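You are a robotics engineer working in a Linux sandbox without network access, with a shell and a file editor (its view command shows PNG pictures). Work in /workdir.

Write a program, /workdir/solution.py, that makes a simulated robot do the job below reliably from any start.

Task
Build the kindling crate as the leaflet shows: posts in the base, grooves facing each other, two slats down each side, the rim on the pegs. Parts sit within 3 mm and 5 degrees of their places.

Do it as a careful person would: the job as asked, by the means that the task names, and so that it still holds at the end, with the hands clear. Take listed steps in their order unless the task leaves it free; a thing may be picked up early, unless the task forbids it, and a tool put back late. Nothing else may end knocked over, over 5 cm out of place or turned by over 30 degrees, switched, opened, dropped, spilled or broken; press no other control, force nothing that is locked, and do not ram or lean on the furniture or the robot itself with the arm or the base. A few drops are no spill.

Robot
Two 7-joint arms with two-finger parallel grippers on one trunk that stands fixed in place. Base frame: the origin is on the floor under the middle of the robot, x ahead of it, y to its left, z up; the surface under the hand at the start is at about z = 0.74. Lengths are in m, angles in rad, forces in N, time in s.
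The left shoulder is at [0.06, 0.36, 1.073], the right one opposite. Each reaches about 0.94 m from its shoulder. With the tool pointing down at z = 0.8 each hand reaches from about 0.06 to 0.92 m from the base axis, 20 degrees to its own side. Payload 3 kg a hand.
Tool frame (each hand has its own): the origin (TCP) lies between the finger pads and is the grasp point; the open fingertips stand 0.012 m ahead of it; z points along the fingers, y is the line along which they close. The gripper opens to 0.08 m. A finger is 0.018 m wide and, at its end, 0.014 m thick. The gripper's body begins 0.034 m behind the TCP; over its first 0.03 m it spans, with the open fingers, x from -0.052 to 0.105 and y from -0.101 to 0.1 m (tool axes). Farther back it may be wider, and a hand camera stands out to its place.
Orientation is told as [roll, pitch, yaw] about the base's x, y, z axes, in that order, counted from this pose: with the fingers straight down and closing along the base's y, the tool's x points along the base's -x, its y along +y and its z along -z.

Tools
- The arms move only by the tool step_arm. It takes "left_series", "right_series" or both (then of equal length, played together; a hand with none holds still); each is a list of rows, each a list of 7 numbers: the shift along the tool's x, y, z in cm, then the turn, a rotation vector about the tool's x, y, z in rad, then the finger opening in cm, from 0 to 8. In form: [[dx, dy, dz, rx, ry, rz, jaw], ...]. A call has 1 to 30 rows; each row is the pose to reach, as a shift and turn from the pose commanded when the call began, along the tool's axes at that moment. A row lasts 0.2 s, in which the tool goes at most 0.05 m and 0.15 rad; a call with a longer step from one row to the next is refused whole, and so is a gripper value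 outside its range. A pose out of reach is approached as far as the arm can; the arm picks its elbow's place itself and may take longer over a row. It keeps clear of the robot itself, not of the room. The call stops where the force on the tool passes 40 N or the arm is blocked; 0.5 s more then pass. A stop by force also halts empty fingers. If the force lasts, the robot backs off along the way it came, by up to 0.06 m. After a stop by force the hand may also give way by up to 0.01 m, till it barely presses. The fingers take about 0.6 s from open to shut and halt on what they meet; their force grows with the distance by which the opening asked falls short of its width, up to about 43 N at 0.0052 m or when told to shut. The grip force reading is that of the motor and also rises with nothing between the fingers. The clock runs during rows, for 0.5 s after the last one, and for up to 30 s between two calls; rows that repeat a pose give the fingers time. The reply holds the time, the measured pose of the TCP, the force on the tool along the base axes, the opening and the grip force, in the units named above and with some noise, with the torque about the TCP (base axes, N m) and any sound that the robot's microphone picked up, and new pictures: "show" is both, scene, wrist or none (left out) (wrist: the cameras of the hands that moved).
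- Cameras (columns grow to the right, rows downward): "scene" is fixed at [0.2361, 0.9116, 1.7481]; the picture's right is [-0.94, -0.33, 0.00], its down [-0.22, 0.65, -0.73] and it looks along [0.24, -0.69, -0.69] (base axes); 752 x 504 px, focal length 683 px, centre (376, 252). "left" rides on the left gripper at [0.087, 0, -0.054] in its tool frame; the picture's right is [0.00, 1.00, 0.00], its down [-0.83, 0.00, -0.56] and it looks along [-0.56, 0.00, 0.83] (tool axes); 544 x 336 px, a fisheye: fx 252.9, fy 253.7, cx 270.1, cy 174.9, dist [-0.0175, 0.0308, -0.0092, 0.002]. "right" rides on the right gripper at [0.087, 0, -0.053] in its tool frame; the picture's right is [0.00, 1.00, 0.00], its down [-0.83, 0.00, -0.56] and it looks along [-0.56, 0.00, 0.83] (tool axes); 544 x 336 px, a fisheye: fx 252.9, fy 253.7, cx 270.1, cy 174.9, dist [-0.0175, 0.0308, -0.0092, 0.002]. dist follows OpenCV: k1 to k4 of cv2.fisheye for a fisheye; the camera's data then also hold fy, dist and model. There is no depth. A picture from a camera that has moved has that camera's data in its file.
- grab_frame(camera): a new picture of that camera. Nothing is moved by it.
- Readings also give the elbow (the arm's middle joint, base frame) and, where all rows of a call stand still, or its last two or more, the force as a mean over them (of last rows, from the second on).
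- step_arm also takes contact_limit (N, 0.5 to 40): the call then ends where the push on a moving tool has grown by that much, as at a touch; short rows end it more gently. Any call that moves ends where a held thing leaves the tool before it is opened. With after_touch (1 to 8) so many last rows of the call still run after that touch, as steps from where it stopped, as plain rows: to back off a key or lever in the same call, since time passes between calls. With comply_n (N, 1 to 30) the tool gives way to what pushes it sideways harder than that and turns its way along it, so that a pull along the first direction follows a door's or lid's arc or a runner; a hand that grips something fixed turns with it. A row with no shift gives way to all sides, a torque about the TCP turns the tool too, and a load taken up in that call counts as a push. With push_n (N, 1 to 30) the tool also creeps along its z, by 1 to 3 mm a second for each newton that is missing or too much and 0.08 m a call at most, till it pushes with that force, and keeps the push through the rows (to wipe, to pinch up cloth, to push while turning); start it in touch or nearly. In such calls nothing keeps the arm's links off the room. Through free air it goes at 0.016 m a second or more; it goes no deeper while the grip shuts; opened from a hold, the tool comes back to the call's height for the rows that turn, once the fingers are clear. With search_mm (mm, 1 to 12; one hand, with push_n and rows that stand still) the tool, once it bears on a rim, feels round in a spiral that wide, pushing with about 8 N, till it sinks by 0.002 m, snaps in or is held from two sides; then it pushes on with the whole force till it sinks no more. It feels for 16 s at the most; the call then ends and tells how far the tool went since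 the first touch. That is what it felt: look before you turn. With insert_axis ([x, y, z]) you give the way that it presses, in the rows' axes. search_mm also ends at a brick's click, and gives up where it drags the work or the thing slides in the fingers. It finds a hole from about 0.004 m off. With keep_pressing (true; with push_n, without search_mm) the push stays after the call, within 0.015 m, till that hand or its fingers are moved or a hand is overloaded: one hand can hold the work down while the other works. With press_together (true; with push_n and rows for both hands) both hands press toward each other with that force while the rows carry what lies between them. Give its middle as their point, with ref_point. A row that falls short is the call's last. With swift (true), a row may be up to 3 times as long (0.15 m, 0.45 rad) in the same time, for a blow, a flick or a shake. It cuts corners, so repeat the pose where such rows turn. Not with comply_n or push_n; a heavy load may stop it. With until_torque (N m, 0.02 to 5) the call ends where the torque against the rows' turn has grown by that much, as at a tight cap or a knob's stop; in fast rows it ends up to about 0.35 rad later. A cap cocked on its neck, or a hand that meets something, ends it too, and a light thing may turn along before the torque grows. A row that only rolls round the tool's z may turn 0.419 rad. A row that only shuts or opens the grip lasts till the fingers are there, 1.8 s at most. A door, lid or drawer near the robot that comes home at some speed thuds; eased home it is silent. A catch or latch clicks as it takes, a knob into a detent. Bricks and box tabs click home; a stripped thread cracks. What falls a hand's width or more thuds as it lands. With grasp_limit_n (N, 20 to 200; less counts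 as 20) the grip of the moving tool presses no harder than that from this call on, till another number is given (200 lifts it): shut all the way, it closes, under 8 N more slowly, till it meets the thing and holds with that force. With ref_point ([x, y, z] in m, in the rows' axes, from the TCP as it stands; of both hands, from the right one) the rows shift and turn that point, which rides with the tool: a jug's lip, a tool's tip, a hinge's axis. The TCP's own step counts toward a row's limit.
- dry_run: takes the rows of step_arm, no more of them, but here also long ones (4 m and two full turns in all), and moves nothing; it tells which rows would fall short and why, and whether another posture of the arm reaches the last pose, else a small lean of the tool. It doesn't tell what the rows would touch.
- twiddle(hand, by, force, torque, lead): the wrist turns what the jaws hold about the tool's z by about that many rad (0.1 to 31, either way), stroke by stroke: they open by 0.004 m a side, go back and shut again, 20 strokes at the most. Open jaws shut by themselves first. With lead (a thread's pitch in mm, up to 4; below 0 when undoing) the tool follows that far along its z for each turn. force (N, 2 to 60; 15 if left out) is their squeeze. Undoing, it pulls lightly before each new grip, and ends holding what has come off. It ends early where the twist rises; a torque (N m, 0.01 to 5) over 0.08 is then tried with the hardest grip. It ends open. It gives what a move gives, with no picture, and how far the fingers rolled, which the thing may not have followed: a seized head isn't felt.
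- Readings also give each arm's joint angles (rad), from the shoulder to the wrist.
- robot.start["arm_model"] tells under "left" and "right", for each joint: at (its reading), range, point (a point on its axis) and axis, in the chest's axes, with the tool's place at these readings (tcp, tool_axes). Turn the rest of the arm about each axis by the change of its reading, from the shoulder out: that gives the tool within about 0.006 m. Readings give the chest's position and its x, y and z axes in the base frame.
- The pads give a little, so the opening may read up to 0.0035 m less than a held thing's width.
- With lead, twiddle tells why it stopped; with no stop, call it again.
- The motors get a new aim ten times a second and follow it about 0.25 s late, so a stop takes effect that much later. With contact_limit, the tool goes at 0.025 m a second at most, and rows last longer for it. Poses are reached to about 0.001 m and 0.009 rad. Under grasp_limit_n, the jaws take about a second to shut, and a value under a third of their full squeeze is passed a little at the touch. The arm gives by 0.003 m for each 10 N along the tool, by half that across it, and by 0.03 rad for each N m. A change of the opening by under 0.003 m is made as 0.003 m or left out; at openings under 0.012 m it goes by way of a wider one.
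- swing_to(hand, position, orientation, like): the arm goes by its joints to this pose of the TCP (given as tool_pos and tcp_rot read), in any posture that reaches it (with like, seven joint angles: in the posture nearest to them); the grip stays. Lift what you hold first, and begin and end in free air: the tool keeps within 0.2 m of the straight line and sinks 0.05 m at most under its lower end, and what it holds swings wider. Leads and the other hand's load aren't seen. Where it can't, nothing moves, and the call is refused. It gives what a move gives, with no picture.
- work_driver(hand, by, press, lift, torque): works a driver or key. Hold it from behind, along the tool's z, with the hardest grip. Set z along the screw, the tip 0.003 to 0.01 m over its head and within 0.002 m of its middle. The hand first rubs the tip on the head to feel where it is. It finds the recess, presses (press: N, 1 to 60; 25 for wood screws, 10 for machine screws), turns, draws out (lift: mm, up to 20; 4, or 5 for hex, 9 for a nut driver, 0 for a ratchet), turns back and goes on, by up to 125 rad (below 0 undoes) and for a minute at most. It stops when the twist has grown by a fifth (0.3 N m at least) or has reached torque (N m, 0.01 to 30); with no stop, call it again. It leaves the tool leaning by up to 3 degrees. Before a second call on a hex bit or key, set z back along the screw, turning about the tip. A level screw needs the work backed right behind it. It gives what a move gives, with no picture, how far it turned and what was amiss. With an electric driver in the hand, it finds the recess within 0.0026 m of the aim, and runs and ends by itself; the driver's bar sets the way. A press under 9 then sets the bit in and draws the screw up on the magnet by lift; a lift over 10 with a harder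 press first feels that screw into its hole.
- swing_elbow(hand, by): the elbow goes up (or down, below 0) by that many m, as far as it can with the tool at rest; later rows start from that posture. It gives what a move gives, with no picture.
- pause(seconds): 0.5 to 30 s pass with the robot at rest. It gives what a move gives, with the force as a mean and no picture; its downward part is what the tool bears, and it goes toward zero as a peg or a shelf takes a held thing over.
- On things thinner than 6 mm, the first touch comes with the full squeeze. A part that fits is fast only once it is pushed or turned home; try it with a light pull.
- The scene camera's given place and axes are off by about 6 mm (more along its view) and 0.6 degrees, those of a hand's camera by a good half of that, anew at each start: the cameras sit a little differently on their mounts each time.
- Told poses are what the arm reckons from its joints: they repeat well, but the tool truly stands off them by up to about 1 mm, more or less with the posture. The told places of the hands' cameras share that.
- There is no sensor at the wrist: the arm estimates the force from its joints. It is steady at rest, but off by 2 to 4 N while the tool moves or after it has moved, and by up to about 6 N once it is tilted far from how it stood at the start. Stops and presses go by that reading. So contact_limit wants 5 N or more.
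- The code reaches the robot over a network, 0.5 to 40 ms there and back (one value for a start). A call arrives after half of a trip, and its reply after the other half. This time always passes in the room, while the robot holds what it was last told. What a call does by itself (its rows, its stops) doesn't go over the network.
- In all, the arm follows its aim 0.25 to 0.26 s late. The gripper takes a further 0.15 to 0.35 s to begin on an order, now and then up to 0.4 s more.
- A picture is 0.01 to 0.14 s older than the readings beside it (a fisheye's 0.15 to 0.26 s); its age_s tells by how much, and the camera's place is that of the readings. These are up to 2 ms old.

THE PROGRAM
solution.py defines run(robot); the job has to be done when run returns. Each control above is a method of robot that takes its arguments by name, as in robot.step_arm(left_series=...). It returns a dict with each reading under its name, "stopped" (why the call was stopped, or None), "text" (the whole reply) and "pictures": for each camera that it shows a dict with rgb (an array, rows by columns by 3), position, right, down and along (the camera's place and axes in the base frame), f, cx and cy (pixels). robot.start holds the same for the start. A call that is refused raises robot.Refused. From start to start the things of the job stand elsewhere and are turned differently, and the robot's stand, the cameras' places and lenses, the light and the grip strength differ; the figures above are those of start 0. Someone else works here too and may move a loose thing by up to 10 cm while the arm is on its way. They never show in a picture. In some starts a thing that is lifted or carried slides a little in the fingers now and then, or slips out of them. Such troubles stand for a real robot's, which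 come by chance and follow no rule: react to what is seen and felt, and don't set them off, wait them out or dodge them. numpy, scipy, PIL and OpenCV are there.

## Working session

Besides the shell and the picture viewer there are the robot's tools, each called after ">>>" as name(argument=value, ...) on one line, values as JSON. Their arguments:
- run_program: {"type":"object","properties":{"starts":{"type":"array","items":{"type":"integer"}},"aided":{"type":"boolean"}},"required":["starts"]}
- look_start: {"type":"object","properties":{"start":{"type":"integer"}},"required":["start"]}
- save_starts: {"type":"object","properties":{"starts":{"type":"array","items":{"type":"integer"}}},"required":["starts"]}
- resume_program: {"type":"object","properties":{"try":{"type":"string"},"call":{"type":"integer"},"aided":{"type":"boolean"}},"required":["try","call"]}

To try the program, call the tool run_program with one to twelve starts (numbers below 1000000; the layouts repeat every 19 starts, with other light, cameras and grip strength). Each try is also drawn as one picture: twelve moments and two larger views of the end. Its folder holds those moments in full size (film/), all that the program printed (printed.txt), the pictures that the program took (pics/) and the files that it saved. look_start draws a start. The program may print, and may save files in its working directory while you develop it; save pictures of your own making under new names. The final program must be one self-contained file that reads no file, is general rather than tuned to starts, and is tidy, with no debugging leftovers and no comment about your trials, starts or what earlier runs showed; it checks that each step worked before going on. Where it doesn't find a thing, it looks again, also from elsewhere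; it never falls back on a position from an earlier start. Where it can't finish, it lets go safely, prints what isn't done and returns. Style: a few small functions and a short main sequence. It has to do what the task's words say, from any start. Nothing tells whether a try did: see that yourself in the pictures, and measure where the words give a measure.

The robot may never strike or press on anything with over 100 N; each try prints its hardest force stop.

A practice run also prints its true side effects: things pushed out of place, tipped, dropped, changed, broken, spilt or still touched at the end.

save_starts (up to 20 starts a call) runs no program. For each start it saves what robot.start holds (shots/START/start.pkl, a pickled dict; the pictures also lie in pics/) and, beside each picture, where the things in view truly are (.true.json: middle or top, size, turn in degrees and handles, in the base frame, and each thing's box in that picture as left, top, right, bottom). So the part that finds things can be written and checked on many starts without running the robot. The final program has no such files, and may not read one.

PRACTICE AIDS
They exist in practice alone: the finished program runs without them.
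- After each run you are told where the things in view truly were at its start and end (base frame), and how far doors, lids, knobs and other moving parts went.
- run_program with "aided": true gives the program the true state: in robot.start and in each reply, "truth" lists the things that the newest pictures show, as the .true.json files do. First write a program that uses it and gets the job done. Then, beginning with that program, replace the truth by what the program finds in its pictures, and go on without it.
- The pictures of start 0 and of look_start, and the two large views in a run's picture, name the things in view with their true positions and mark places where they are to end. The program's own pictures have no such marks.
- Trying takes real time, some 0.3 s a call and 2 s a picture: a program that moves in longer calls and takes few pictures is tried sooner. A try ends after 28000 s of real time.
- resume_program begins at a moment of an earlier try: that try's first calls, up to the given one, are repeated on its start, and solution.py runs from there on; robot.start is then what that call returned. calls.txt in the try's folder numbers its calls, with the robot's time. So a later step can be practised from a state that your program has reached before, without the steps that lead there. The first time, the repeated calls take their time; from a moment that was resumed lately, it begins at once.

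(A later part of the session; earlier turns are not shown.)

```bash
cd /workdir && cat src/20_vision.py src/30_find.py
```

```text
# ---------------------------------------------------------------- pictures

BLUE, WOOD = -0.08, 0.02
GAMMA = 1.9


def warmth(picture):
    """For each pixel, how much more red than blue it is."""
    red, _, blue = cv2.split(picture["rgb"].astype(np.float32))
    return cv2.GaussianBlur((red - blue) / (red + blue + 20), (0, 0), 0.6)


def colour_cast(picture):
    """The warmth of the gripper's white housing, which shows along the bottom of the picture."""
    return np.median(warmth(picture)[-8:, np.r_[60:140, -140:-60]])


class Shot:
    """One picture of a hand camera, with the pose of the tool that took it."""

    def __init__(self, hand, picture, opening):
        self.hand, self.opening = hand, opening
        self.warmth = warmth(picture) - hand.cast
        light = (picture["rgb"].astype(np.float32) / 255) ** GAMMA
        self.layers = np.dstack([light, np.tanh(10 * (self.warmth - WOOD))])
        self.focal = np.array([picture["f"], picture["fy"]])
        self.centre = np.array([picture["cx"], picture["cy"]])
        self.lens = np.r_[picture["dist"][::-1], 1]
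        told = pose(picture["position"])
        told[:3, :3] = Rotation.from_matrix(np.c_[picture["right"], picture["down"], picture["along"]]).as_matrix()
        self.tool = told @ inv(MOUNT)
        self.remount()

    def remount(self):
        """Takes over the hand's newest calibration, and marks where the fingers hide the view."""
        self.camera = self.tool @ self.hand.mount
        fingers = np.zeros(self.warmth.shape, np.uint8)
        for box in finger_boxes(self.opening):
            outline = self.project(carry(inv(self.hand.mount), corners(box)))
            cv2.fillConvexPoly(fingers, cv2.convexHull(outline.astype(np.int32)), 1)
        fingers[-18:] = 1
        self.fingers = cv2.dilate(fingers, np.ones((21, 21), np.uint8)) > 0

    def project(self, points):
        """Pixels of points that are given in the camera's frame."""
        radius = np.hypot(points[..., 0], points[..., 1]) + 1e-12
        angle = np.arctan2(radius, points[..., 2])
        scale = angle * np.polyval(self.lens, angle * angle) / radius
        return points[..., :2] * scale[..., None] * self.focal + self.centre

    def locate(self, points):
        """Pixels of such points, the nearest array indices, and whether the picture shows them."""
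        pixels = self.project(points)
        size = np.array(self.warmth.shape[::-1])
        column, row = np.clip(np.rint(pixels), 0, size - 1).astype(int).T
        distance = norm(points, axis=1)
        shown = ((pixels > 3) & (pixels < size - 4)).all(1) & (points[:, 2] > 0.53 * distance)
        return pixels, (row, column), shown & ~(self.fingers[row, column] & (distance > 0.095))

    def pose_of(self, part):
        return self.tool @ part.pose if part.held else part.pose


def hidden(eye, points, shape, where):
    """Which points a part hides from the eye."""
    back = inv(where)
    eye = carry(back, eye)
    rays = carry(back, points) - eye + 1e-12
    low = (shape.boxes[:, None, :3] + 0.5 * MM - eye) / rays
    high = (shape.boxes[:, None, 3:] - 0.5 * MM - eye) / rays
    enter, leave = np.minimum(low, high).max(2), np.maximum(low, high).min(2)
    return ((enter < leave) & (enter < 1) & (leave > 0)).any(0)


def seen_edges(part, shot, camera, others, fine):
    """The part's edge points in view: camera-frame points, pixels, outward normals, outline flags."""
    shape, where = part.shape, shot.pose_of(part)
    to_camera = inv(camera) @ where
    toward = dots(shape.normals, unit(inv(to_camera)[:3, 3] - shape.points)[:, None])
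    sharp = dots(shape.normals[:, 0], shape.normals[:, 1]) < 0.85
    outline = (toward > 0).sum(1) == 1
    points = carry(to_camera, shape.points)
    pixels, _, keep = shot.locate(points)
    if fine:
        grazing = ((toward > 0) & (toward < 0.9 * norm(points, axis=1)[:, None])).any(1)
        keep &= np.where(sharp, (toward > 0).any(1) & ~grazing, outline)
    else:
        keep &= outline
    for other in {part, *others}:
        if keep.any():
            keep[keep] = ~hidden(camera[:3, 3], carry(where, shape.points[keep]), other.shape, shot.pose_of(other))
    points, pixels = points[keep], pixels[keep]
    along, outward = (shot.project(points + 1e-4 * way[keep] @ to_camera[:3, :3].T) - pixels
                      for way in (shape.tangents, shape.normals.sum(1)))
    normals = unit(along)[:, ::-1] * (1, -1)
    return points, pixels, normals * np.where(dots(normals, outward) < 0, -1, 1)[:, None], outline[keep]


def edge_gaps(shot, pixels, normals, outline, reach):
    """How far along its normal the picture's edge lies from each point, and how clear it is (0 to 1)."""
    steps = np.arange(-reach - 2, reach + 2.1, 0.5)
    line = pixels[:, None] + steps[:, None] * normals[:, None]
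    aside = normals[:, None, ::-1] * (1, -1)
    profile = sum(cv2.remap(shot.layers, (line + k * aside).astype(np.float32), None, cv2.INTER_CUBIC,
                            borderMode=cv2.BORDER_REPLICATE) for k in (-1, 0, 1)) / 3
    slope = gaussian_filter1d(profile, 1.3, axis=1, order=1)
    light = gaussian_filter1d(profile[..., :3].mean(2), 1.3, axis=1)
    strength = norm(slope[..., :3], axis=2)
    contrast = strength / (light + 0.04)
    merit = np.sqrt(contrast) + np.where(outline[:, None], -1.5 * slope[..., 3], -abs(slope[..., 3]))
    peak = (strength > np.roll(strength, 1, 1)) & (strength >= np.roll(strength, -1, 1)) & (abs(steps) <= reach)
    merit = np.where(peak, merit * np.exp(-0.5 * (steps / reach) ** 2), 0)
    rows, best = np.arange(len(pixels)), merit[:, 4:-4].argmax(1) + 4
    before, top, after = (strength[rows, best + k] for k in (-1, 0, 1))
    gaps = steps[best] + np.clip(0.25 * (after - before) / (2 * top - before - after + 1e-6), -0.5, 0.5)
    clarity = np.clip((contrast[rows, best] - 0.02) / 0.04, 0, 1) * (merit[rows, best] > 0)
    return gaps + 0.1 * outline, clarity


def match(part, shot, camera, others, reach):
    """Edge gaps, their clarity, and how they change as the part moves, the camera moves or outlines swell."""
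    points, pixels, normals, outline = seen_edges(part, shot, camera, others, reach < 4.5)
    if not len(points):
        return np.zeros(0), np.zeros(0), np.zeros((0, 6)), np.zeros((0, 6)), np.zeros(0)
    gaps, clarity = edge_gaps(shot, pixels, normals, outline, reach)
    pull = dots(shot.project(points[:, None] + 1e-6 * np.eye(3)) - pixels[:, None], normals[:, None]) / 1e-6
    to_outer = inv(shot.tool) @ camera if part.held else camera
    outer_pull, arms = pull @ to_outer[:3, :3].T, carry(to_outer, points) - part.pose[:3, 3]
    swell = outline * (0.2 + 0.12 * MM * norm(pull, axis=1))
    return gaps, clarity, np.c_[outer_pull, np.cross(arms, outer_pull)], -np.c_[pull, np.cross(points, pull)], swell


# ---------------------------------------------------------------- fitting

FINE, COARSE = (4, 2.5, 1.5), (14, 9, 6, 4, 2.5, 1.5)
EDGE_NOISE = 0.5
SMALL_MOVE = np.array([0.15, 0.15, 0.15, 0.3, 0.3, 0.3]) * MM
LARGE_MOVE = np.array([0.4, 0.4, 0.4, 0.8, 0.8, 0.8]) * MM
OTHER_HAND = np.array([0.8, 0.8, 0.8, 1.5, 1.5, 1.5]) * MM
MOUNT_PLAY = np.array([5, 5, 5, 8, 8, 8]) * MM


def robust_step(slopes, gaps, clarity, astray, play, scale):
    """The least-squares step that closes the gaps, heeds the priors and ignores stray edges."""
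    step = np.zeros(len(play))
    for width in scale * np.array([3, 2, 1.4, 1, 1, 1]):
        weights = clarity / (1 + ((gaps - slopes @ step) / width) ** 2) ** 2 / EDGE_NOISE ** 2
        step = np.linalg.solve(slopes.T @ (slopes * weights[:, None]) + np.diag(play ** -2.0),
                               slopes.T @ (weights * gaps) - astray / play ** 2)
    return step


def fit(parts, shots, others=(), reaches=FINE, drift=SMALL_MOVE, mount_play=None):
    """Moves the parts onto the edges in the shots and returns the correction of the camera's mount.

    Each shot may be off by the drift, but the last one is taken as exact unless the mount is sought.
    A base that comes first is also moved by the parts that stand in it.
    """
    expected = [Part(part.shape, settled(part.shape, part.pose)) if part.play is ON_BENCH else copy(part)
                for part in parts]
    exact = SMALL_MOVE / 100
    ending = [exact, exact] if mount_play is None else [drift, mount_play]
    play = np.array([part.play for part in parts] + [drift] * (len(shots) - 1) + ending)
    shifts = np.zeros((len(shots) + 1, 6))
    for reach in reaches:
        rows, swells = [], []
        for (i, part), (j, shot) in product(enumerate(parts), enumerate(shots)):
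            camera = shot.camera @ pose(*np.split(shifts[j] + shifts[-1], 2))
            gaps, clarity, by_part, by_camera, swell = match(part, shot, camera, [*parts, *others], reach)
            slopes = np.zeros((len(gaps), *play.shape))
            slopes[:, i], slopes[:, len(parts) + j], slopes[:, -1] = by_part, by_camera, by_camera
            if part.base is parts[0]:
                lever = part.pose[:3, 3] - part.base.pose[:3, 3]
                slopes[:, 0] = np.c_[by_part[:, :3], by_part[:, 3:] + np.cross(lever, by_part[:, :3])]
            rows.append((slopes.reshape(len(gaps), play.size), gaps, clarity))
            swells.append(swell[:, None])
        slopes, gaps, clarity = map(np.concatenate, zip(*rows))
        astray = np.concatenate([offset(start.pose, part.pose) for start, part in zip(expected, parts)]
                                + [*shifts, np.zeros(len(swells))])
        step = robust_step(np.c_[slopes, block_diag(*swells)], gaps, clarity, astray,
                           np.r_[play.ravel(), np.ones(len(swells))], 0.35 * reach)[:play.size].reshape(-1, 6)
        for part, change in zip(parts, step):
            part.pose = nudged(part.pose, change)
        shifts += step[len(parts):]
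    return pose(*np.split(shifts[-1], 2))


def edge_hits(part, shots, others):
    """For each edge point in view, how well the picture bears it out (0 to 1), and the way it tests."""
    hits, ways = [], []
    for shot in shots:
        gaps, clarity, slopes, by_camera, _ = match(part, shot, shot.camera, others, 3)
        gaps = gaps - by_camera @ robust_step(by_camera, gaps, clarity, 0, LARGE_MOVE, 0.8)
        slack = 0.7 + 0.15 * MM * norm(slopes[:, :3], axis=1)
        hits.append(clarity / (1 + (gaps / slack) ** 4))
        ways.append(unit(slopes[:, :3]))
    return np.concatenate(hits), np.concatenate(ways)


def agreement(parts, shots, others):
    """The share of the parts' edges that the shots bear out."""
    hits = np.concatenate([edge_hits(part, shots, others)[0] for part in parts])
    return hits.sum() / (len(hits) + 5)


def support(part, shots, others=()):
    """The share of the part's edges that the shots bear out, in the direction where it is least."""
    hits, ways = edge_hits(part, shots, others)
    if len(hits) < 12:
        return 0.0
    floor = (0.5 + 0.005 * len(hits)) * np.eye(3)
    return eigh(ways.T @ (ways * hits[:, None]) + hits.mean() * floor, ways.T @ ways + floor)[0][0]


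def face_grooves(post, shots, others):
    """Gives a post the quarter turn at which its grooves agree best with the shots."""
    scores = [(edge_hits(Part(POST, post.pose @ quarter), shots, others)[0] - 0.55).sum() for quarter in QUARTERS]
    post.pose = post.pose @ QUARTERS[np.argmax(scores)]


# ---------------------------------------------------------------- finding the parts

CELL = 3 * MM
MAP_CORNER, MAP_SIZE = np.array([0.12, -0.75]), (340, 500)
MAP = MAP_CORNER + CELL * np.moveaxis(np.indices(MAP_SIZE), 0, -1)
LAYERS = np.array([0, 8, 20, 33, 70, 100]) * MM
DOUBTFUL, SURE = 0.4, 0.7

# The ways a part can rest on the bench: its turn, and the layers that it fills.
UPRIGHT = {BASE: (pose(), [0, 1]), RIM: (pose(), [0, 1]), POST: (pose(), [2, 3, 4, 5]),
           LONG: (pose(), [1, 2, 3]), SHORT: (pose(), [1, 2, 3])}
FALLEN = {POST: (pitch(90), [1, 2, 3]), LONG: (roll(90), [0, 1]), SHORT: (roll(90), [0, 1])}


def grown(mask, distance):
    size = 2 * round(distance / CELL) + 1
    return cv2.dilate(mask, cv2.getStructuringElement(cv2.MORPH_ELLIPSE, (size, size)))


def heights(parts, corner=MAP_CORNER, size=MAP_SIZE):
    """A map of how high the parts stand over the bench."""
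    tops = np.zeros(size, np.float32)
    solids = [carry(part.pose, corners(box)) for part in parts if not part.held for box in part.shape.boxes]
    for points in sorted(solids, key=lambda points: points[:, 2].max()):
        cells = np.rint((points[:, :2] - corner)[:, ::-1] / CELL * 16).astype(np.int32)
        cv2.fillConvexPoly(tops, cv2.convexHull(cells), points[:, 2].max() - BENCH_Z, shift=4)
    return tops


def carve(shots):
    """For each layer, a map of where the shots see no blue behind; and a map of the bare bench."""
    wood, blue = np.zeros((2, len(LAYERS), *MAP_SIZE), np.float32)
    for shot, (i, height) in product(shots, enumerate(LAYERS)):
        points = np.insert(MAP.reshape(-1, 2), 2, BENCH_Z + height, axis=1)
        points = carry(inv(shot.camera), points).astype(np.float32)
        _, cells, shown = shot.locate(points)
        weight = shown / dots(points, points)
        wood[i] += (weight * (shot.warmth[cells] > WOOD)).reshape(MAP_SIZE)
        blue[i] += (weight * (shot.warmth[cells] < BLUE)).reshape(MAP_SIZE)
    return wood / (wood + 3 * blue + 0.1), blue[0] > 0.3 * wood[0]


def fixtures_round(bare, parts):
    """A height map of what is not bench: low beside it, and rising behind it as the leaflet does."""
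    patch = bare.astype(np.uint8) | (grown(heights(parts), 9 * MM) > 0)
    patch = cv2.morphologyEx(patch, cv2.MORPH_OPEN, np.ones((3, 3), np.uint8))
    outlines, _ = cv2.findContours(patch, cv2.RETR_EXTERNAL, cv2.CHAIN_APPROX_SIMPLE)
    beyond = cv2.drawContours(np.ones_like(patch), sorted(outlines, key=cv2.contourArea)[-1:], -1, 0, -1)
    behind = CELL * np.cumsum(beyond * (MAP[..., 0] > 0.78), axis=0)
    return (beyond * np.clip(2.1 * behind, 0.004, np.where(MAP[..., 0] > 1.06, 0.4, 0.27))).astype(np.float32)


def likely_poses(shape, rest, solid):
    """Poses and scores, best first, at which the part's footprint is filled and a ring around it is empty."""
    turn, layers = rest
    column = solid[layers].min(0)
    radius = int(norm(shape.half) / CELL) + 6
    best, best_yaw = np.zeros((2, *MAP_SIZE), np.float32)
    for yaw in np.radians(np.arange(0, 180, 3)):
        trial = Part(shape, resting(shape, spin(yaw) @ turn))
        inside = np.sign(heights([trial], -radius * CELL, (2 * radius + 1,) * 2))
        ring = grown(inside, 12 * MM) - grown(inside, 3 * MM)
        score = cv2.filter2D(column, -1, inside / inside.sum() - ring / ring.sum())
        best, best_yaw = np.maximum(score, best), np.where(score > best, yaw, best_yaw)
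    for _ in range(10):
        cell = np.unravel_index(best.argmax(), MAP_SIZE)
        if best[cell] < 0.3:
            return
        yield resting(shape, pose((*MAP[cell], 0), (0, 0, best_yaw[cell])) @ turn), best[cell]
        cv2.circle(best, (int(cell[1]), int(cell[0])), 8, 0, -1)


def overlap(part, others):
    """The share of a part's footprint that others stand on too."""
    own = heights([part]) > 0
    return (heights(others)[own] > 0).mean() if own.any() else 1.0


def view_worth(shot, part):
    """How large and how whole a shot shows the part."""
    points = carry(inv(shot.camera) @ part.pose, part.shape.corners)
    return np.mean(shot.locate(points)[2] / dots(points, points))


def best_shots(part, shots):
    return sorted(shots, key=lambda shot: view_worth(shot, part))[-5:]


def refit(part, shots, others, guesses=(), drift=LARGE_MOVE):
    """Fits the part from where it is expected, then from other guesses; returns the best support."""
    others = [other for other in others if other is not part]
    best = 0
    for start, reaches in [(part.pose, COARSE[2:]), *product([part.pose, *guesses], [COARSE])]:
        trial = copy(part)
        trial.pose = start
        fit([trial], shots, others, reaches, drift)
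        if part.shape is POST and len(shots) > 1:
            face_grooves(trial, shots, others)
            fit([trial], shots, others, FINE, drift)
        share = support(trial, shots, others)
        if share > best + 0.05:
            best, part.pose = share, trial.pose
        if best > SURE:
            break
    return best


def find(shape, rest, solid, shots, known):
    """Adds to the known parts those of this shape that rest in this way, up to the kit's count."""
    missing = KIT[shape] - sum(part.shape is shape for part in known)
    if not missing:
        return
    trials = {}
    for start, score in likely_poses(shape, rest, solid * (grown(heights(known), 3 * MM) == 0)):
        part = Part(shape, start)
        sure = [trial for trial in trials if trials[trial] > SURE]
        if len(sure) < missing and overlap(part, sure) < 0.3:
            trials[part] = 0.7 * refit(part, best_shots(part, shots), known) + 0.3 * score
    for part in sorted(trials, key=trials.get, reverse=True):
        if missing and trials[part] > 0.52 and overlap(part, known) < 0.3:
            known.append(part)
            missing -= 1
```

```bash
cd /workdir && cat src/40_hand.py src/50_plan.py
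```

```text
# ---------------------------------------------------------------- the hands

BRISK, STEADY, GENTLE, CREEP = 0.045, 0.02, 0.005, 0.0015  # metres a row
TOUCH = 11  # newtons
EMPTY = 5 * MM


def eased(length, pace):
    """Shares of a way, one a row, that begin and end softly."""
    count = int(np.ceil(1.5 * length / pace))
    shares = np.arange(1, count + 1) / max(count, 1)
    return shares * shares * (3 - 2 * shares)


class Hand:
    """One arm with its gripper and its camera."""

    def __init__(self, robot, name, side):
        self.robot, self.name, self.side = robot, name, side
        self.shoulder = robot.start["chest position"] + np.array([0.06, 0.36 * side, 0])
        self.home = self.from_polar([0.6 * side, 0.4, 1.1, 0, 0, 0])
        self.mount, self.cast = MOUNT, colour_cast(robot.start["pictures"][name])
        self.out_of_reach = []
        self.read(robot.start)
        self.aim, self.jaw = self.tool, 0.08
        self.load, self.load_width, self.load_shots = None, 0, []

    def read(self, reply):
        turn = Rotation.from_euler("xyz", reply[f"{self.name}_tcp_rot"]).as_rotvec()
        self.tool = pose(reply[f"{self.name}_tool_pos"], turn) @ DOWN
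        self.opening = reply[f"{self.name}_gripper_width"]

    def lost_hold(self):
        return abs(self.opening - self.load_width) > 4 * MM

    def to_polar(self, tools):
        """Heading and distance from the shoulder, height, two tilts, and the wrist's twist from mid-range."""
        x, y = (tools[..., :2, 3] - self.shoulder[:2]).T
        heading = np.arctan2(y, x)
        turn = Rotation.from_euler("z", -heading) * Rotation.from_matrix((tools @ DOWN)[..., :3, :3])
        yaw = 2 * np.arctan2(*turn.as_quat().T[2:])
        tilt = (turn * Rotation.from_euler("z", -yaw)).as_rotvec().T
        twist = (yaw + self.side * np.pi / 4 + np.pi) % (2 * np.pi) - np.pi
        return np.array([heading, np.hypot(x, y), tools[..., 2, 3], tilt[0], tilt[1], twist])

    def from_polar(self, polar):
        heading, distance, z, *tilt, twist = polar
        return (pose((*self.shoulder[:2], z), (0, 0, heading)) @ pose((distance, 0, 0), (*tilt, 0))
                @ spin(twist - self.side * np.pi / 4) @ DOWN)

    def wrists(self, tools):
        """Where the middle of the wrist is at these poses of the tool."""
        along = tools[:, :3, 2]
        outward = tools[:, :3, 3] - 0.207 * along - self.shoulder
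        return self.shoulder + outward - 0.088 * unit(outward - dots(outward, along)[:, None] * along)

    def strain(self, tools):
        """A cost that grows as poses near the arm's limits, and is infinite beyond them."""
        span = norm(self.wrists(tools) - self.shoulder, axis=1)
        slack = np.array([(0.708 - span) / 0.03, (span - 0.232) / 0.03, (2.7 - abs(self.to_polar(tools)[5])) / 0.4,
                          (0.25 + self.side * tools[:, 1, 3]) / 0.1, (-tools[:, 2, 2] - 0.55) / 0.1])
        for missed in self.out_of_reach:
            slack[0, norm((tools - missed)[:, :3] * (1, 1, 1, 5), axis=(1, 2)) < 0.4] = -1
        return np.where((slack < 0).any(0), np.inf, (np.clip(1 - slack, 0, 1) ** 2).sum(0))

    def arc(self, start, goal):
        """Poses, one a row, along a way that bends round the shoulder."""
        first, way = self.to_polar(start), self.to_polar(goal) - self.to_polar(start)
        length = norm(way[:3] * (first[1] + max(way[1], 0), 1, 1))
        angle = abs(way[0]) + norm(way[3:])
        return [self.from_polar(first + share * way) for share in eased(max(length, angle / 3), BRISK)]

    def follow(self, poses, **options):
        """Runs through the poses. False if it was to stop at a touch, and did."""
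        for first in range(0, len(poses), 20):
            leg = poses[first:first + 20]
            steps = [offset(pose(), inv(self.aim) @ goal) for goal in leg]
            rows = [np.r_[100 * step[:3], step[3:], 100 * self.jaw].tolist() for step in steps]
            reply = self.robot.step_arm(**{f"{self.name}_series": rows}, **options)
            self.read(reply)
            if reply["stopped"] and options:
                self.aim = min([self.aim, *leg], key=lambda goal: norm((goal - self.tool) * (1, 1, 1, 30))).copy()
                self.aim[:3, 3] = self.tool[:3, 3]
                return False
            if reply["stopped"] or not near(self.tool, leg[-1], (12 if options else 5) * MM, 0.04):
                self.aim = self.tool
                self.out_of_reach += [] if reply["stopped"] else leg[-1:]
                raise Setback(reply["stopped"] or f"the {self.name} hand fell short")
            self.aim = leg[-1]
            if options and self.tool[2, 3] > self.aim[2, 3] + 2.5 * MM:
                return False
        return True

    def move(self, goal, pace=BRISK, rest=0, **options):
        """Goes straight to the goal and rests there for so many rows."""
        way = offset(self.aim, goal)
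        count = int(max(norm(way[:3]), norm(way[3:]) / 3) / pace) + 1
        return self.follow([nudged(self.aim, way * (k + 1) / count) for k in range(count)] + [goal] * rest, **options)

    def set_jaw(self, jaw):
        self.jaw = jaw
        self.follow([self.aim] * 2)

    def shot(self):
        """Takes a picture, and trims the aim by where the camera tells that the tool really is."""
        shot = Shot(self, self.robot.grab_frame(camera=self.name)["pictures"][self.name], self.opening)
        self.aim = nudged(self.aim, offset(self.aim, shot.tool) * np.repeat([0.6, 0.2], 3))
        return shot


# ---------------------------------------------------------------- planning

@dataclass(eq=False)
class Grasps:
    """The ways to grip a shape: tool poses in its frame, the widths gripped, and what speaks against each."""
    tools: np.ndarray
    widths: np.ndarray
    costs: np.ndarray


JAW_GAP = 14 * MM
HANDLING = 4


def post_grasps():
    for quarter, tilt in product(QUARTERS, (-45, -20, 0, 15, 30, 45)):
        yield quarter @ pose((0, 0, 0.033 - abs(tilt) * 1e-4)) @ pitch(tilt), 0.036, abs(tilt - 3) / 30


def slat_grasps(half):
    shifts = [side * x for x in (4 * MM, 9 * MM, 16 * MM, 26 * MM, 0.7 * half, half - 9 * MM) for side in (1, -1)]
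    best_tilt = 20 if half > 0.07 else 0
    for x, z, tilt in product(shifts, (0.007, 0.012, 0.018), (-45, -30, -15, 0, 10, 20, 30, 45)):
        yield pose((x, 0, z)) @ pitch(tilt), 0.012, abs(tilt - best_tilt) / 30 + 15 * abs(x) + 60 * (z - 0.007)
    for side, tilt in product((1, -1), (-45, 45)):
        yield pose((side * (half - 14 * MM), 0, 0.006)) @ pitch(tilt), 0.012, 2
        yield roll(-90) @ spin((1 - side) * np.pi / 2) @ pose((half - 8 * MM, 0, 0.0105)) @ pitch(tilt), 0.044, 2


def rim_grasps():
    for k, x, tilt in product(range(4), (-0.03, 0, 0.03), (-20, 0, 20, 35)):
        across = (0.069, 0.104)[k % 2]
        for side in (1, -1):
            where = QUARTERS[k] @ pose((x, side * across, 0.006 + abs(tilt) * 1e-4))
            yield where @ pitch(tilt), 0.036, abs(tilt - 20) / 40 + 20 * abs(x) + 0.8 * (k % 2)


def base_grasps():
    """Pinches of the thin wall between a socket and the edge."""
    for side, quarter in product((1, -1), QUARTERS):
        x, y = (0.1, 0.0835) if abs(quarter[0, 0]) > 0.5 else (0.1185, 0.065)
        yield pose((x, y * side, 0.011)) @ quarter, 0.0105, 0


@cache
def grasps_of(shape):
    """All grasps at which nothing but the pads touches the part."""
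    kept = []
    listed = {POST: post_grasps(), RIM: rim_grasps(), BASE: base_grasps()}
    for tool, width, cost in listed.get(shape, slat_grasps(shape.half[0])):
        skin = carry(tool @ DOWN, hand_skin(width + JAW_GAP))[:, None]
        if not ((skin > shape.boxes[:, :3] - 2 * MM) & (skin < shape.boxes[:, 3:] + 2 * MM)).all(2).any():
            kept.append((tool @ DOWN, width, cost + HANDLING))
    return Grasps(*map(np.array, zip(*kept)))


def twins(shape, where):
    """The poses at which a part looks just the same."""
    turns = [pose()] if shape is POST else QUARTERS[::2] + [pitch(180), roll(180)] * (shape in (LONG, SHORT))
    return [where @ turn for turn in turns]


class Terrain:
    """How high things stand on the bench, as maps with growing margins round them."""

    def __init__(self, fixtures, parts):
        tops = np.maximum(fixtures, heights(parts))
        self.maps = {margin: grown(tops, margin * MM) + BENCH_Z for margin in (0, 3, 9, 24)}
        self.maps[100] = cv2.dilate(tops, np.ones((61, 61), np.uint8)) + BENCH_Z

    def headroom(self, points, margin):
        """How far the points stay above all that stands within the margin of them."""
        cells = np.clip(((points[..., :2] - MAP_CORNER) / CELL + 0.5).astype(int), 0, np.array(MAP_SIZE) - 1)
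        return points[..., 2] - self.maps[margin][cells[..., 0], cells[..., 1]]

    def crowding(self, hand, tools, opening):
        """A cost that grows as the hand nears other things, and is infinite where it would touch."""
        skin, wrists = carry_each(tools, hand_skin(opening)), hand.wrists(tools)
        forearm = np.stack([wrists, wrists + 0.12 * unit(hand.shoulder - wrists)], 1)
        elbow_room = self.headroom(forearm, 100).min(1)
        tips = skin[..., 2] < BENCH_Z + 8 * MM
        cost = sum(price * ((self.headroom(skin, margin) < np.where(tips, 0, above * MM)).any(1))
                   for margin, above, price in ((3, 2, 2.0), (9, 6, 0.7), (24, 8, 0.2)))
        touching = (self.headroom(skin, 0).min(1) < 0.5 * MM) | (elbow_room < 0.065)
        return np.where(touching, np.inf, cost + 2 * (elbow_room < 0.085))

    def costs(self, hand, grasps, where, gap=JAW_GAP):
        """What it costs this hand to use each of the grasps on a part at this pose."""
        tools = where @ grasps.tools
        costs = hand.strain(tools) + hand.strain(raised(tools, 0.14))
        for width in set(grasps.widths):
            live = np.isfinite(costs) & (grasps.widths == width)
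            if live.any():
                costs[live] += self.crowding(hand, tools[live], width + gap)
        return costs

    def free_spots(self, radius):
        """The roomiest spots on the bench, if they are at least so wide, each with a cost."""
        room = CELL * cv2.distanceTransform((self.maps[0] < BENCH_Z + MM).astype(np.uint8), cv2.DIST_L2, 5)
        inland = (abs(MAP[..., 0] - 0.53) < 0.23) & (abs(MAP[..., 1]) < 0.5) & (room > radius)
        worth = np.where(inland, np.minimum(room, 0.13) + 0.1 - 0.1 * norm(MAP - (0.5, 0), axis=2), 0)
        for _ in range(7):
            cell = np.unravel_index(worth.argmax(), MAP_SIZE)
            if worth[cell] > 0:
                yield MAP[cell], 10 * (0.23 - worth[cell])
            worth[norm(MAP - MAP[cell], axis=2) < 0.12] = 0


@dataclass(eq=False)
class Stop:
    """A pose at which a part can be put down, and what it costs to get it into the crate from there."""
    pose: np.ndarray
    onward: float = 0
    slot: Slot = None


def waystations(shape, hands, goals, terrain, later):
    """Stops on the bench where the part can be gripped anew, or by the other hand."""
    grasps = grasps_of(shape)
    rests = [pose()] if shape in (POST, RIM) else [pose(), pitch(90), pitch(-90)]
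    spots = later.free_spots(norm(shape.half[:2]) + 8 * MM)
    stops = [Stop(resting(shape, pose((*spot, 0), (0, 0, k * np.pi / 4)) @ rest), cost + 3 * (rest[2, 2] < 0.5))
             for (spot, cost), rest, k in product(spots, rests, range(8))]
    costs = np.array([[later.costs(hand, grasps, stop.pose) for hand in hands] for stop in stops]
                     + [[terrain.costs(hand, grasps, goal.pose) for hand in hands] for goal in goals])
    onward = np.r_[np.full(len(stops), np.inf), [goal.onward for goal in goals]]
    for _ in range(3):
        carrying = (costs + onward[:, None, None]).min(0) + grasps.costs
        onward[:len(stops)] = (costs + carrying).min((1, 2))[:len(stops)] + [stop.onward for stop in stops]
    return [Stop(stop.pose, cost) for stop, cost in zip(stops, onward) if np.isfinite(cost)]


def laybys(part, terrain):
    """Stops at which a held part is put down just as it hangs in the fingers."""
    return [Stop(resting(part.shape, pose((*spot, 0)) @ quarter @ DOWN @ part.pose), cost + 10 * HANDLING)
            for (spot, cost), quarter in product(terrain.free_spots(norm(part.shape.half)), QUARTERS)]


@dataclass(eq=False)
class Pick:
    """A way to pick a part up: the tool's pose in the part's frame, and the part's pose once gripped."""
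    cost: float
    part: Part = None
    hand: Hand = None
    tool: np.ndarray = None
    gripped: np.ndarray = None
    width: float = 0
    opening: float = 0


def best_pick(part, hands, terrain, stops=None):
    """The cheapest way to pick the part up for one of the stops. A far slat may be tipped by the pads."""
    grasps, picks = grasps_of(part.shape), []
    on_edge = part.shape in (LONG, SHORT) and abs(part.pose[2, 2]) > 0.99 and part.pose[2, 3] < BENCH_Z + 0.03
    for hand in hands:
        onward = np.min([terrain.costs(hand, grasps, stop.pose) + stop.onward for stop in stops or []]
                        + [np.full(len(grasps.costs), 0 if stops is None else np.inf)], axis=0)
        for where, lean in product(twins(part.shape, part.pose), (0, 18, -18, 33, -33) if on_edge else (0,)):
            where = where @ pose((0, 0, 0.011)) @ roll(lean) @ pose((0, 0, -0.011))
            gap = JAW_GAP + abs(lean) * 0.3 * MM
            costs = terrain.costs(hand, grasps, where, gap) + grasps.costs + onward + abs(lean) / 5
            k = costs.argmin()
            picks.append(Pick(costs[k], part, hand, inv(part.pose) @ where @ grasps.tools[k], inv(grasps.tools[k]),
                              grasps.widths[k], grasps.widths[k] + gap))
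    return min(picks, key=lambda pick: pick.cost)
```

```bash
cd /workdir && cat src/60_job.py src/70_work.py
```

```text
# ---------------------------------------------------------------- looking round

class Job:
    """The hands, and all that is known about the bench."""

    def __init__(self, robot):
        self.hands = [Hand(robot, "left", 1), Hand(robot, "right", -1)]
        self.base = Part(BASE, pose())
        self.parts = [self.base]
        self.fixtures = np.zeros(MAP_SIZE, np.float32)
        self.stale = True
        self.outlooks = cycle((0, -1.2, 0.9))

    def holder(self):
        return next((hand for hand in self.hands if hand.load), None)

    def seat(self, slot):
        return self.base.pose @ slot.place

    def loose(self):
        return [part for part in self.parts[1:] if not part.slot and not part.held]

    def open_slots(self, course):
        return [slot for slot in course if all(part.slot is not slot for part in self.parts)]

    def due(self):
        """The open slots of the lowest course that is not complete."""
        return next(filter(None, map(self.open_slots, COURSES)), [])

    def walls(self):
        return [Part(slot.shape, self.seat(slot)) for course in COURSES[:3] for slot in course]

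    def terrain(self, without=None, built=False):
        """The bench without one part; as it is, or as if the crate's walls were built."""
        return Terrain(self.fixtures, [part for part in self.parts if part is not without] + self.walls() * built)


def travel(job, hand, goal, rest=4):
    """Goes to the goal, or to above it, high enough to pass over posts and the leaflet."""
    for other in job.hands:
        if other is not hand and goal is not hand.home and not near(other.aim, other.home, 0.1, 0.3):
            travel(job, other, other.home, 0)
    skin = hand_skin(0.04)
    if hand.load:
        skin = np.r_[skin, carry(hand.load.pose, hand.load.shape.points)]
    way = np.array([hand.aim, *hand.arc(hand.aim, goal)])
    terrain = Terrain(np.maximum(job.fixtures, 0.128), job.parts)
    needed = way[:, 2, 3] + 0.02 - terrain.headroom(carry_each(way, skin), 24).min(1)
    bends = [at_height(end, max(z, end[2, 3]))
             for end, z in ((hand.aim, 0), (hand.aim, needed.max()), (goal, needed.max()), (goal, needed[-1]))]
    hand.follow([row for leg in pairwise(bends) for row in hand.arc(*leg)] + bends[-1:] * rest)


def view(job, hand, tool):
    """A shot from this pose of the tool, drawn in toward the shoulder if it is out of reach."""
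    polar = hand.to_polar(tool)
    polar[5] = np.clip(polar[5], -2.4, 2.4)
    tools = np.array([hand.from_polar(polar + share * (np.r_[0, 0.5, polar[2:]] - polar))
                      for share in np.linspace(0, 1, 21)])
    travel(job, hand, tools[hand.strain(tools).argmin()])
    return hand.shot()


def facing(point, yaw, tilt, distance):
    """The tool's pose at which its camera looks at the point."""
    camera = spin(yaw) @ pitch(tilt) @ DOWN @ MOUNT
    camera[:3, 3] = point - distance * camera[:3, 2]
    return camera @ inv(MOUNT)


def overview(job, yaw):
    """Shots of the whole bench."""
    spots = ((0.42, 0.45, 14), (0.68, 0.45, 6), (0.68, 0.15, 6), (0.42, 0.15, 14))
    return [view(job, hand, pose((x, y * hand.side, 1.08), (0, 0, yaw * hand.side)) @ pitch(tilt) @ DOWN)
            for hand in job.hands for x, y, tilt in spots]


def find_base(job, solid):
    for where, score in likely_poses(BASE, UPRIGHT[BASE], solid):
        if score > 0.5:
            job.base.pose = max(twins(RIM, where), key=lambda twin: twin[:3, 0] @ job.base.pose[:3, 0])
            return
    raise Setback("the base was not found")


def calibrate(job, hand, shots):
    """Finds how the camera sits on the hand, from shots of the base; adds its own to them."""
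    middle = job.base.pose[:3, 3] * (1, 0.5, 1)
    middle[0] = min(middle[0], 0.62)
    shots += [view(job, hand, facing(middle, yaw * hand.side, tilt, 0.28))
              for yaw, tilt in ((-1.7, 17), (-0.5, 0), (-0.5, 29), (0.9, 17))]
    own = [shot for shot in shots if shot.hand is hand]
    hand.mount = hand.mount @ fit([job.base], own[-6:], (), COARSE, LARGE_MOVE, MOUNT_PLAY)
    for shot in own:
        shot.remount()
    if support(job.base, own[-4:]) < DOUBTFUL:
        hand.mount = MOUNT
        raise Setback("the base does not look as it should")


def adopt(job, slot, shots):
    """If the shots show a part sitting in the slot, counts it as built in."""
    part = Part(slot.shape, job.seat(slot), LET_GO, job.base, slot)
    fit([part], shots, job.parts)
    if agreement([part], shots, job.parts) < 0.5 or not near(part.local, slot.place, 3 * MM, 0.08):
        return False
    part.local, part.play = slot.place, IN_CRATE
    job.parts.append(part)
    return True


def take_stock(job):
    """Looks over the whole bench and finds every part that is neither built in nor held."""
    shots = overview(job, next(job.outlooks))
    if support(job.base, best_shots(job.base, shots), job.parts) < DOUBTFUL:
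        find_base(job, carve(shots)[0])
    for hand in job.hands[::-1]:
        if hand.mount is MOUNT:
            calibrate(job, hand, shots)
    refit(job.base, best_shots(job.base, shots), job.parts)
    for part in job.loose():
        if refit(part, best_shots(part, shots), job.parts) < SURE:
            job.parts.remove(part)
    solid, bare = carve(shots)
    for shape, rest in [*UPRIGHT.items(), *FALLEN.items()]:
        find(shape, rest, solid, shots, job.parts)
    for slot in job.due():
        if sum(part.shape is slot.shape for part in job.parts) < KIT[slot.shape]:
            adopt(job, slot, best_shots(job.base, shots))
    if not job.fixtures.any():
        job.fixtures = fixtures_round(bare, job.parts)
    if len(job.parts) < sum(KIT.values()):
        raise Setback("not every part was found")
    job.stale = False


# ---------------------------------------------------------------- picking up

def confirm(job, part, shots):
    expected = part.pose
    if refit(part, shots, job.parts, drift=SMALL_MOVE) < DOUBTFUL or not near(part.pose, expected, 8 * MM, 0.15):
        raise Setback(f"a {part.shape.name} is not where it was")


def grip(job, pick):
    """Measures the part on the way down to it, and shuts the fingers on it."""
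    hand, part = pick.hand, pick.part
    hand.jaw = pick.opening
    shots = [view(job, hand, part.pose @ pick.tool @ pose((0, 0.05, -0.11)))]
    confirm(job, part, shots)
    travel(job, hand, part.pose @ pick.tool, 0)
    top = carry(part.pose, part.shape.corners)[:, 2].max()
    hand.move(at_height(part.pose @ pick.tool, top + 0.03), STEADY, rest=4)
    shots.append(hand.shot())
    confirm(job, part, shots)
    hand.move(at_height(part.pose @ pick.tool, top + 0.02))
    if not hand.move(part.pose @ pick.tool, GENTLE, contact_limit=TOUCH):
        raise Setback(f"the fingers met something over a {part.shape.name}")
    hand.set_jaw(0)
    if not -5 * MM < hand.opening - pick.width < 2 * MM:
        hand.set_jaw(pick.opening)
        raise Setback(f"the fingers missed a {part.shape.name}")


def pick_up(job, pick):
    """Grips the part, notes how it sits in the fingers, and lifts it."""
    grip(job, pick)
    hand, part = pick.hand, pick.part
    hand.load, hand.load_width, hand.load_shots = part, hand.opening, [hand.shot()]
    stood = inv(hand.load_shots[0].tool) @ part.pose
    expected = nudged(pick.gripped, offset(inv(pick.tool), stood) * (1, 0, 1, 0, 1, 0))
    part.held, part.pose, part.play = True, expected, IN_FINGERS[part.shape]
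    fit([part], hand.load_shots, job.parts, COARSE[2:])
    hand.move(raised(hand.aim, 0.03), 0.01)
    if abs(stood[1, :3]).max() < 0.99 or not near(part.pose, expected, 2.5 * MM, 0.05):
        inspect_load(job, hand)


def has_slid(job, hand, shot):
    """Whether the held part's edges have moved in the picture since it was measured."""
    _, pixels, normals, outline = seen_edges(hand.load, shot, shot.camera, job.parts, True)
    across = abs(normals[:, 1]) > 0.7
    for earlier in hand.load_shots:
        before, clarity = edge_gaps(earlier, pixels, normals, outline, 2.5)
        (gaps, here), (_, nearby) = (edge_gaps(shot, pixels + before[:, None] * normals, normals, outline, reach)
                                     for reach in (2, 12))
        moved = clarity * ((abs(gaps) > 1.5) | (here < 0.2)) * (outline | (nearby > 0.5))
        if moved[across].sum() < 0.3 * clarity[across].sum() + 0.2 and moved.sum() < 0.5 * clarity.sum():
            return False
    return True


def inspect_load(job, hand):
    """Shows the held part to the other hand's camera, to find how it has slid or swung on the pads."""
    other, part, expected = job.hands[hand is job.hands[0]], hand.load, hand.load.pose
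    own = view(job, hand, pose((0.5, 0.08 * hand.side, 0.97)) @ pitch(10) @ DOWN)
    lookout = facing(hand.aim[:3, 3] - (0, 0, 0.03), hand.side * np.pi / 2, -28, 0.34)
    other.jaw = 0.08
    other.follow(other.arc(other.aim, lookout) + [lookout] * 4)
    side = other.shot()
    side.tool = own.tool
    part.play, hiding = SLID, [gripper(hand.opening)]
    swings = [pitch(angle * sign) @ part.pose for angle, sign in product((12, 25, 40, 60, 80), (1, -1))]
    refit(part, [side], hiding, swings)
    fit([part], [side, own], hiding, COARSE[2:], OTHER_HAND)
    part.play = IN_FINGERS[part.shape]
    hand.load_shots = [own] + hand.load_shots * bool(near(part.pose, expected, 1.5 * MM, 0.02))


def check_load(job, hand, shot):
    """Measures the held part anew. A slat shows only its top edge, so the other hand has to look if it slid."""
    part = hand.load
    if hand.lost_hold():
        raise Setback(f"a {part.shape.name} slipped out of the fingers")
    if part.play is EDGE_ON:
        known = not has_slid(job, hand, shot)
    else:
        sunk = [inv(shot.tool) @ raised(shot.pose_of(part), -depth * MM) for depth in (5, 10)]
        known = refit(part, [shot], job.parts, sunk) > DOUBTFUL or not has_slid(job, hand, shot)
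    if not known:
        hand.load_shots.append(shot)
        raise Snag(f"a {part.shape.name} slid in the fingers")
    fit([part], [shot], job.parts)


# ---------------------------------------------------------------- putting down

# The corner that leads a part into its slot (mm), and how far the part pitches and rolls toward it (degrees).
LEADS = {POST: ((10.5, 10.5, -63), 15, 15), LONG: ((88, 6, -22), 2.2, 27), SHORT: ((53, 6, -22), 3.5, 27),
         RIM: ((0, 0, 0), 0, 0)}
# That corner's way from over the opening (mm), with the shares of the pitch and the roll that are left.
ENTRY = np.array([[-2, -2.5, 8, 1, 1], [-2, -2.5, -3, 1, 1], [2.2, -2.5, -3, 1, 1], [2.2, -2.5, -3, 0, 1],
                  [0, 1.2, -3, 0, 1], [0, 2, -3, 0, 0], [0, 0, -3, 0, 0], [0, 0, -10, 0, 0]])


def way_in(slot, sides):
    """Poses in the slot's frame: one corner dips in and finds two walls, and the part is righted along them."""
    corner, full_pitch, full_roll = LEADS[slot.shape]
    corner = np.multiply(corner, (*sides, 1)) * MM
    steps = np.concatenate([np.linspace(*leg, 7) for leg in pairwise(ENTRY)])
    return np.array([pose(corner + np.r_[np.sign(corner[:2]) * (x, y), z] * MM + (0, 0, slot.depth))
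                     @ pitch(sides[0] * full_pitch * pitched) @ roll(-sides[1] * full_roll * rolled) @ pose(-corner)
                     for x, y, z, pitched, rolled in steps])


def holding_cost(terrain, hand, where):
    """What it costs to bring the held part to this pose."""
    grasp = Grasps(inv(hand.load.pose)[None], np.round([hand.opening], 3), np.zeros(1))
    return terrain.costs(hand, grasp, where)[0]


def measure_crate(job, shots):
    posts = [part for part in job.parts if part.slot in SOCKETS]
    for post in posts:
        post.local = post.slot.place
    fit([job.base, *posts], shots, job.parts, COARSE[2:])
    if agreement([job.base, *posts], shots, job.parts) < 0.5:
        raise Setback("the crate is not where it was")


def lower_in(job, hand, way, home):
    """Feels the part along its way in and slides it home; False if it catches."""
    if not hand.follow(way + way[-1:] * 3, contact_limit=TOUCH):
        return False
    if hand.load.play is EDGE_ON:
        shot = hand.shot()
        if has_slid(job, hand, shot):
            hand.load_shots.append(shot)
            return False
    if hand.move(raised(home, 0.005), GENTLE, contact_limit=TOUCH):
        hand.move(raised(home, -0.5 * MM), CREEP, contact_limit=TOUCH)
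    return hand.tool[2, 3] < home[2, 3] + 5.5 * MM


def let_go(job, hand, where):
    """Opens the fingers and lifts them off the part; returns shots of it from two sides."""
    part = hand.load
    hand.set_jaw(hand.opening + JAW_GAP)
    hand.load, part.held, part.pose, part.play = None, False, where, ON_BENCH
    hand.move(raised(hand.aim, 0.03), 0.01)
    over = hand.aim
    return [view(job, hand, over @ pose((0, aside, -0.06))) for aside in (0.08, -0.08)]


def insert(job, hand, stop):
    """Puts the held part into its slot, and checks that it sits there."""
    part, slot, terrain = hand.load, stop.slot, job.terrain()
    turn = pose(turn=offset(pose(), inv(job.seat(slot)) @ stop.pose)[3:])
    way = min((way_in(slot, sides) @ turn for sides in product((1, -1), (1, -1))),
              key=lambda way: holding_cost(terrain, hand, job.seat(slot) @ way[7]))
    beside = pose((*0.035 * unit(slot.place[:2, 3]), slot.depth + 0.04))
    shots = [view(job, hand, job.base.pose @ beside @ slot.place @ turn @ inv(part.pose))]
    check_load(job, hand, shots[-1])
    measure_crate(job, shots)
    travel(job, hand, job.seat(slot) @ way[0] @ inv(part.pose), 0)
    hand.move(job.seat(slot) @ way[0] @ inv(part.pose), STEADY, rest=4)
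    shots.append(hand.shot())
    check_load(job, hand, shots[-1])
    measure_crate(job, shots)
    home = raised(job.seat(slot), hang(slot)) @ turn @ inv(part.pose)
    if not lower_in(job, hand, list(job.seat(slot) @ way @ inv(part.pose)), home):
        hand.move(at_height(hand.aim, home[2, 3] + slot.depth + 0.02), GENTLE)
        raise Snag(f"a {part.shape.name} caught on its way in")
    shots = let_go(job, hand, job.seat(slot) @ turn)
    measure_crate(job, shots)
    job.parts.remove(part)
    if not adopt(job, slot, shots):
        raise Setback(f"a {part.shape.name} does not sit in its place")


def set_down(job, hand, stop):
    """Stands the held part on a free spot of the bench."""
    part = hand.load
    travel(job, hand, stop.pose @ inv(part.pose), 0)
    hand.move(raised(stop.pose, 0.03) @ inv(part.pose), STEADY, rest=4)
    check_load(job, hand, hand.shot())
    if hand.move(raised(stop.pose, 0.006) @ inv(part.pose), GENTLE, contact_limit=TOUCH):
        hand.move(raised(stop.pose, -0.7 * MM) @ inv(part.pose), CREEP, contact_limit=TOUCH)
    confirm(job, part, let_go(job, hand, stop.pose))
```

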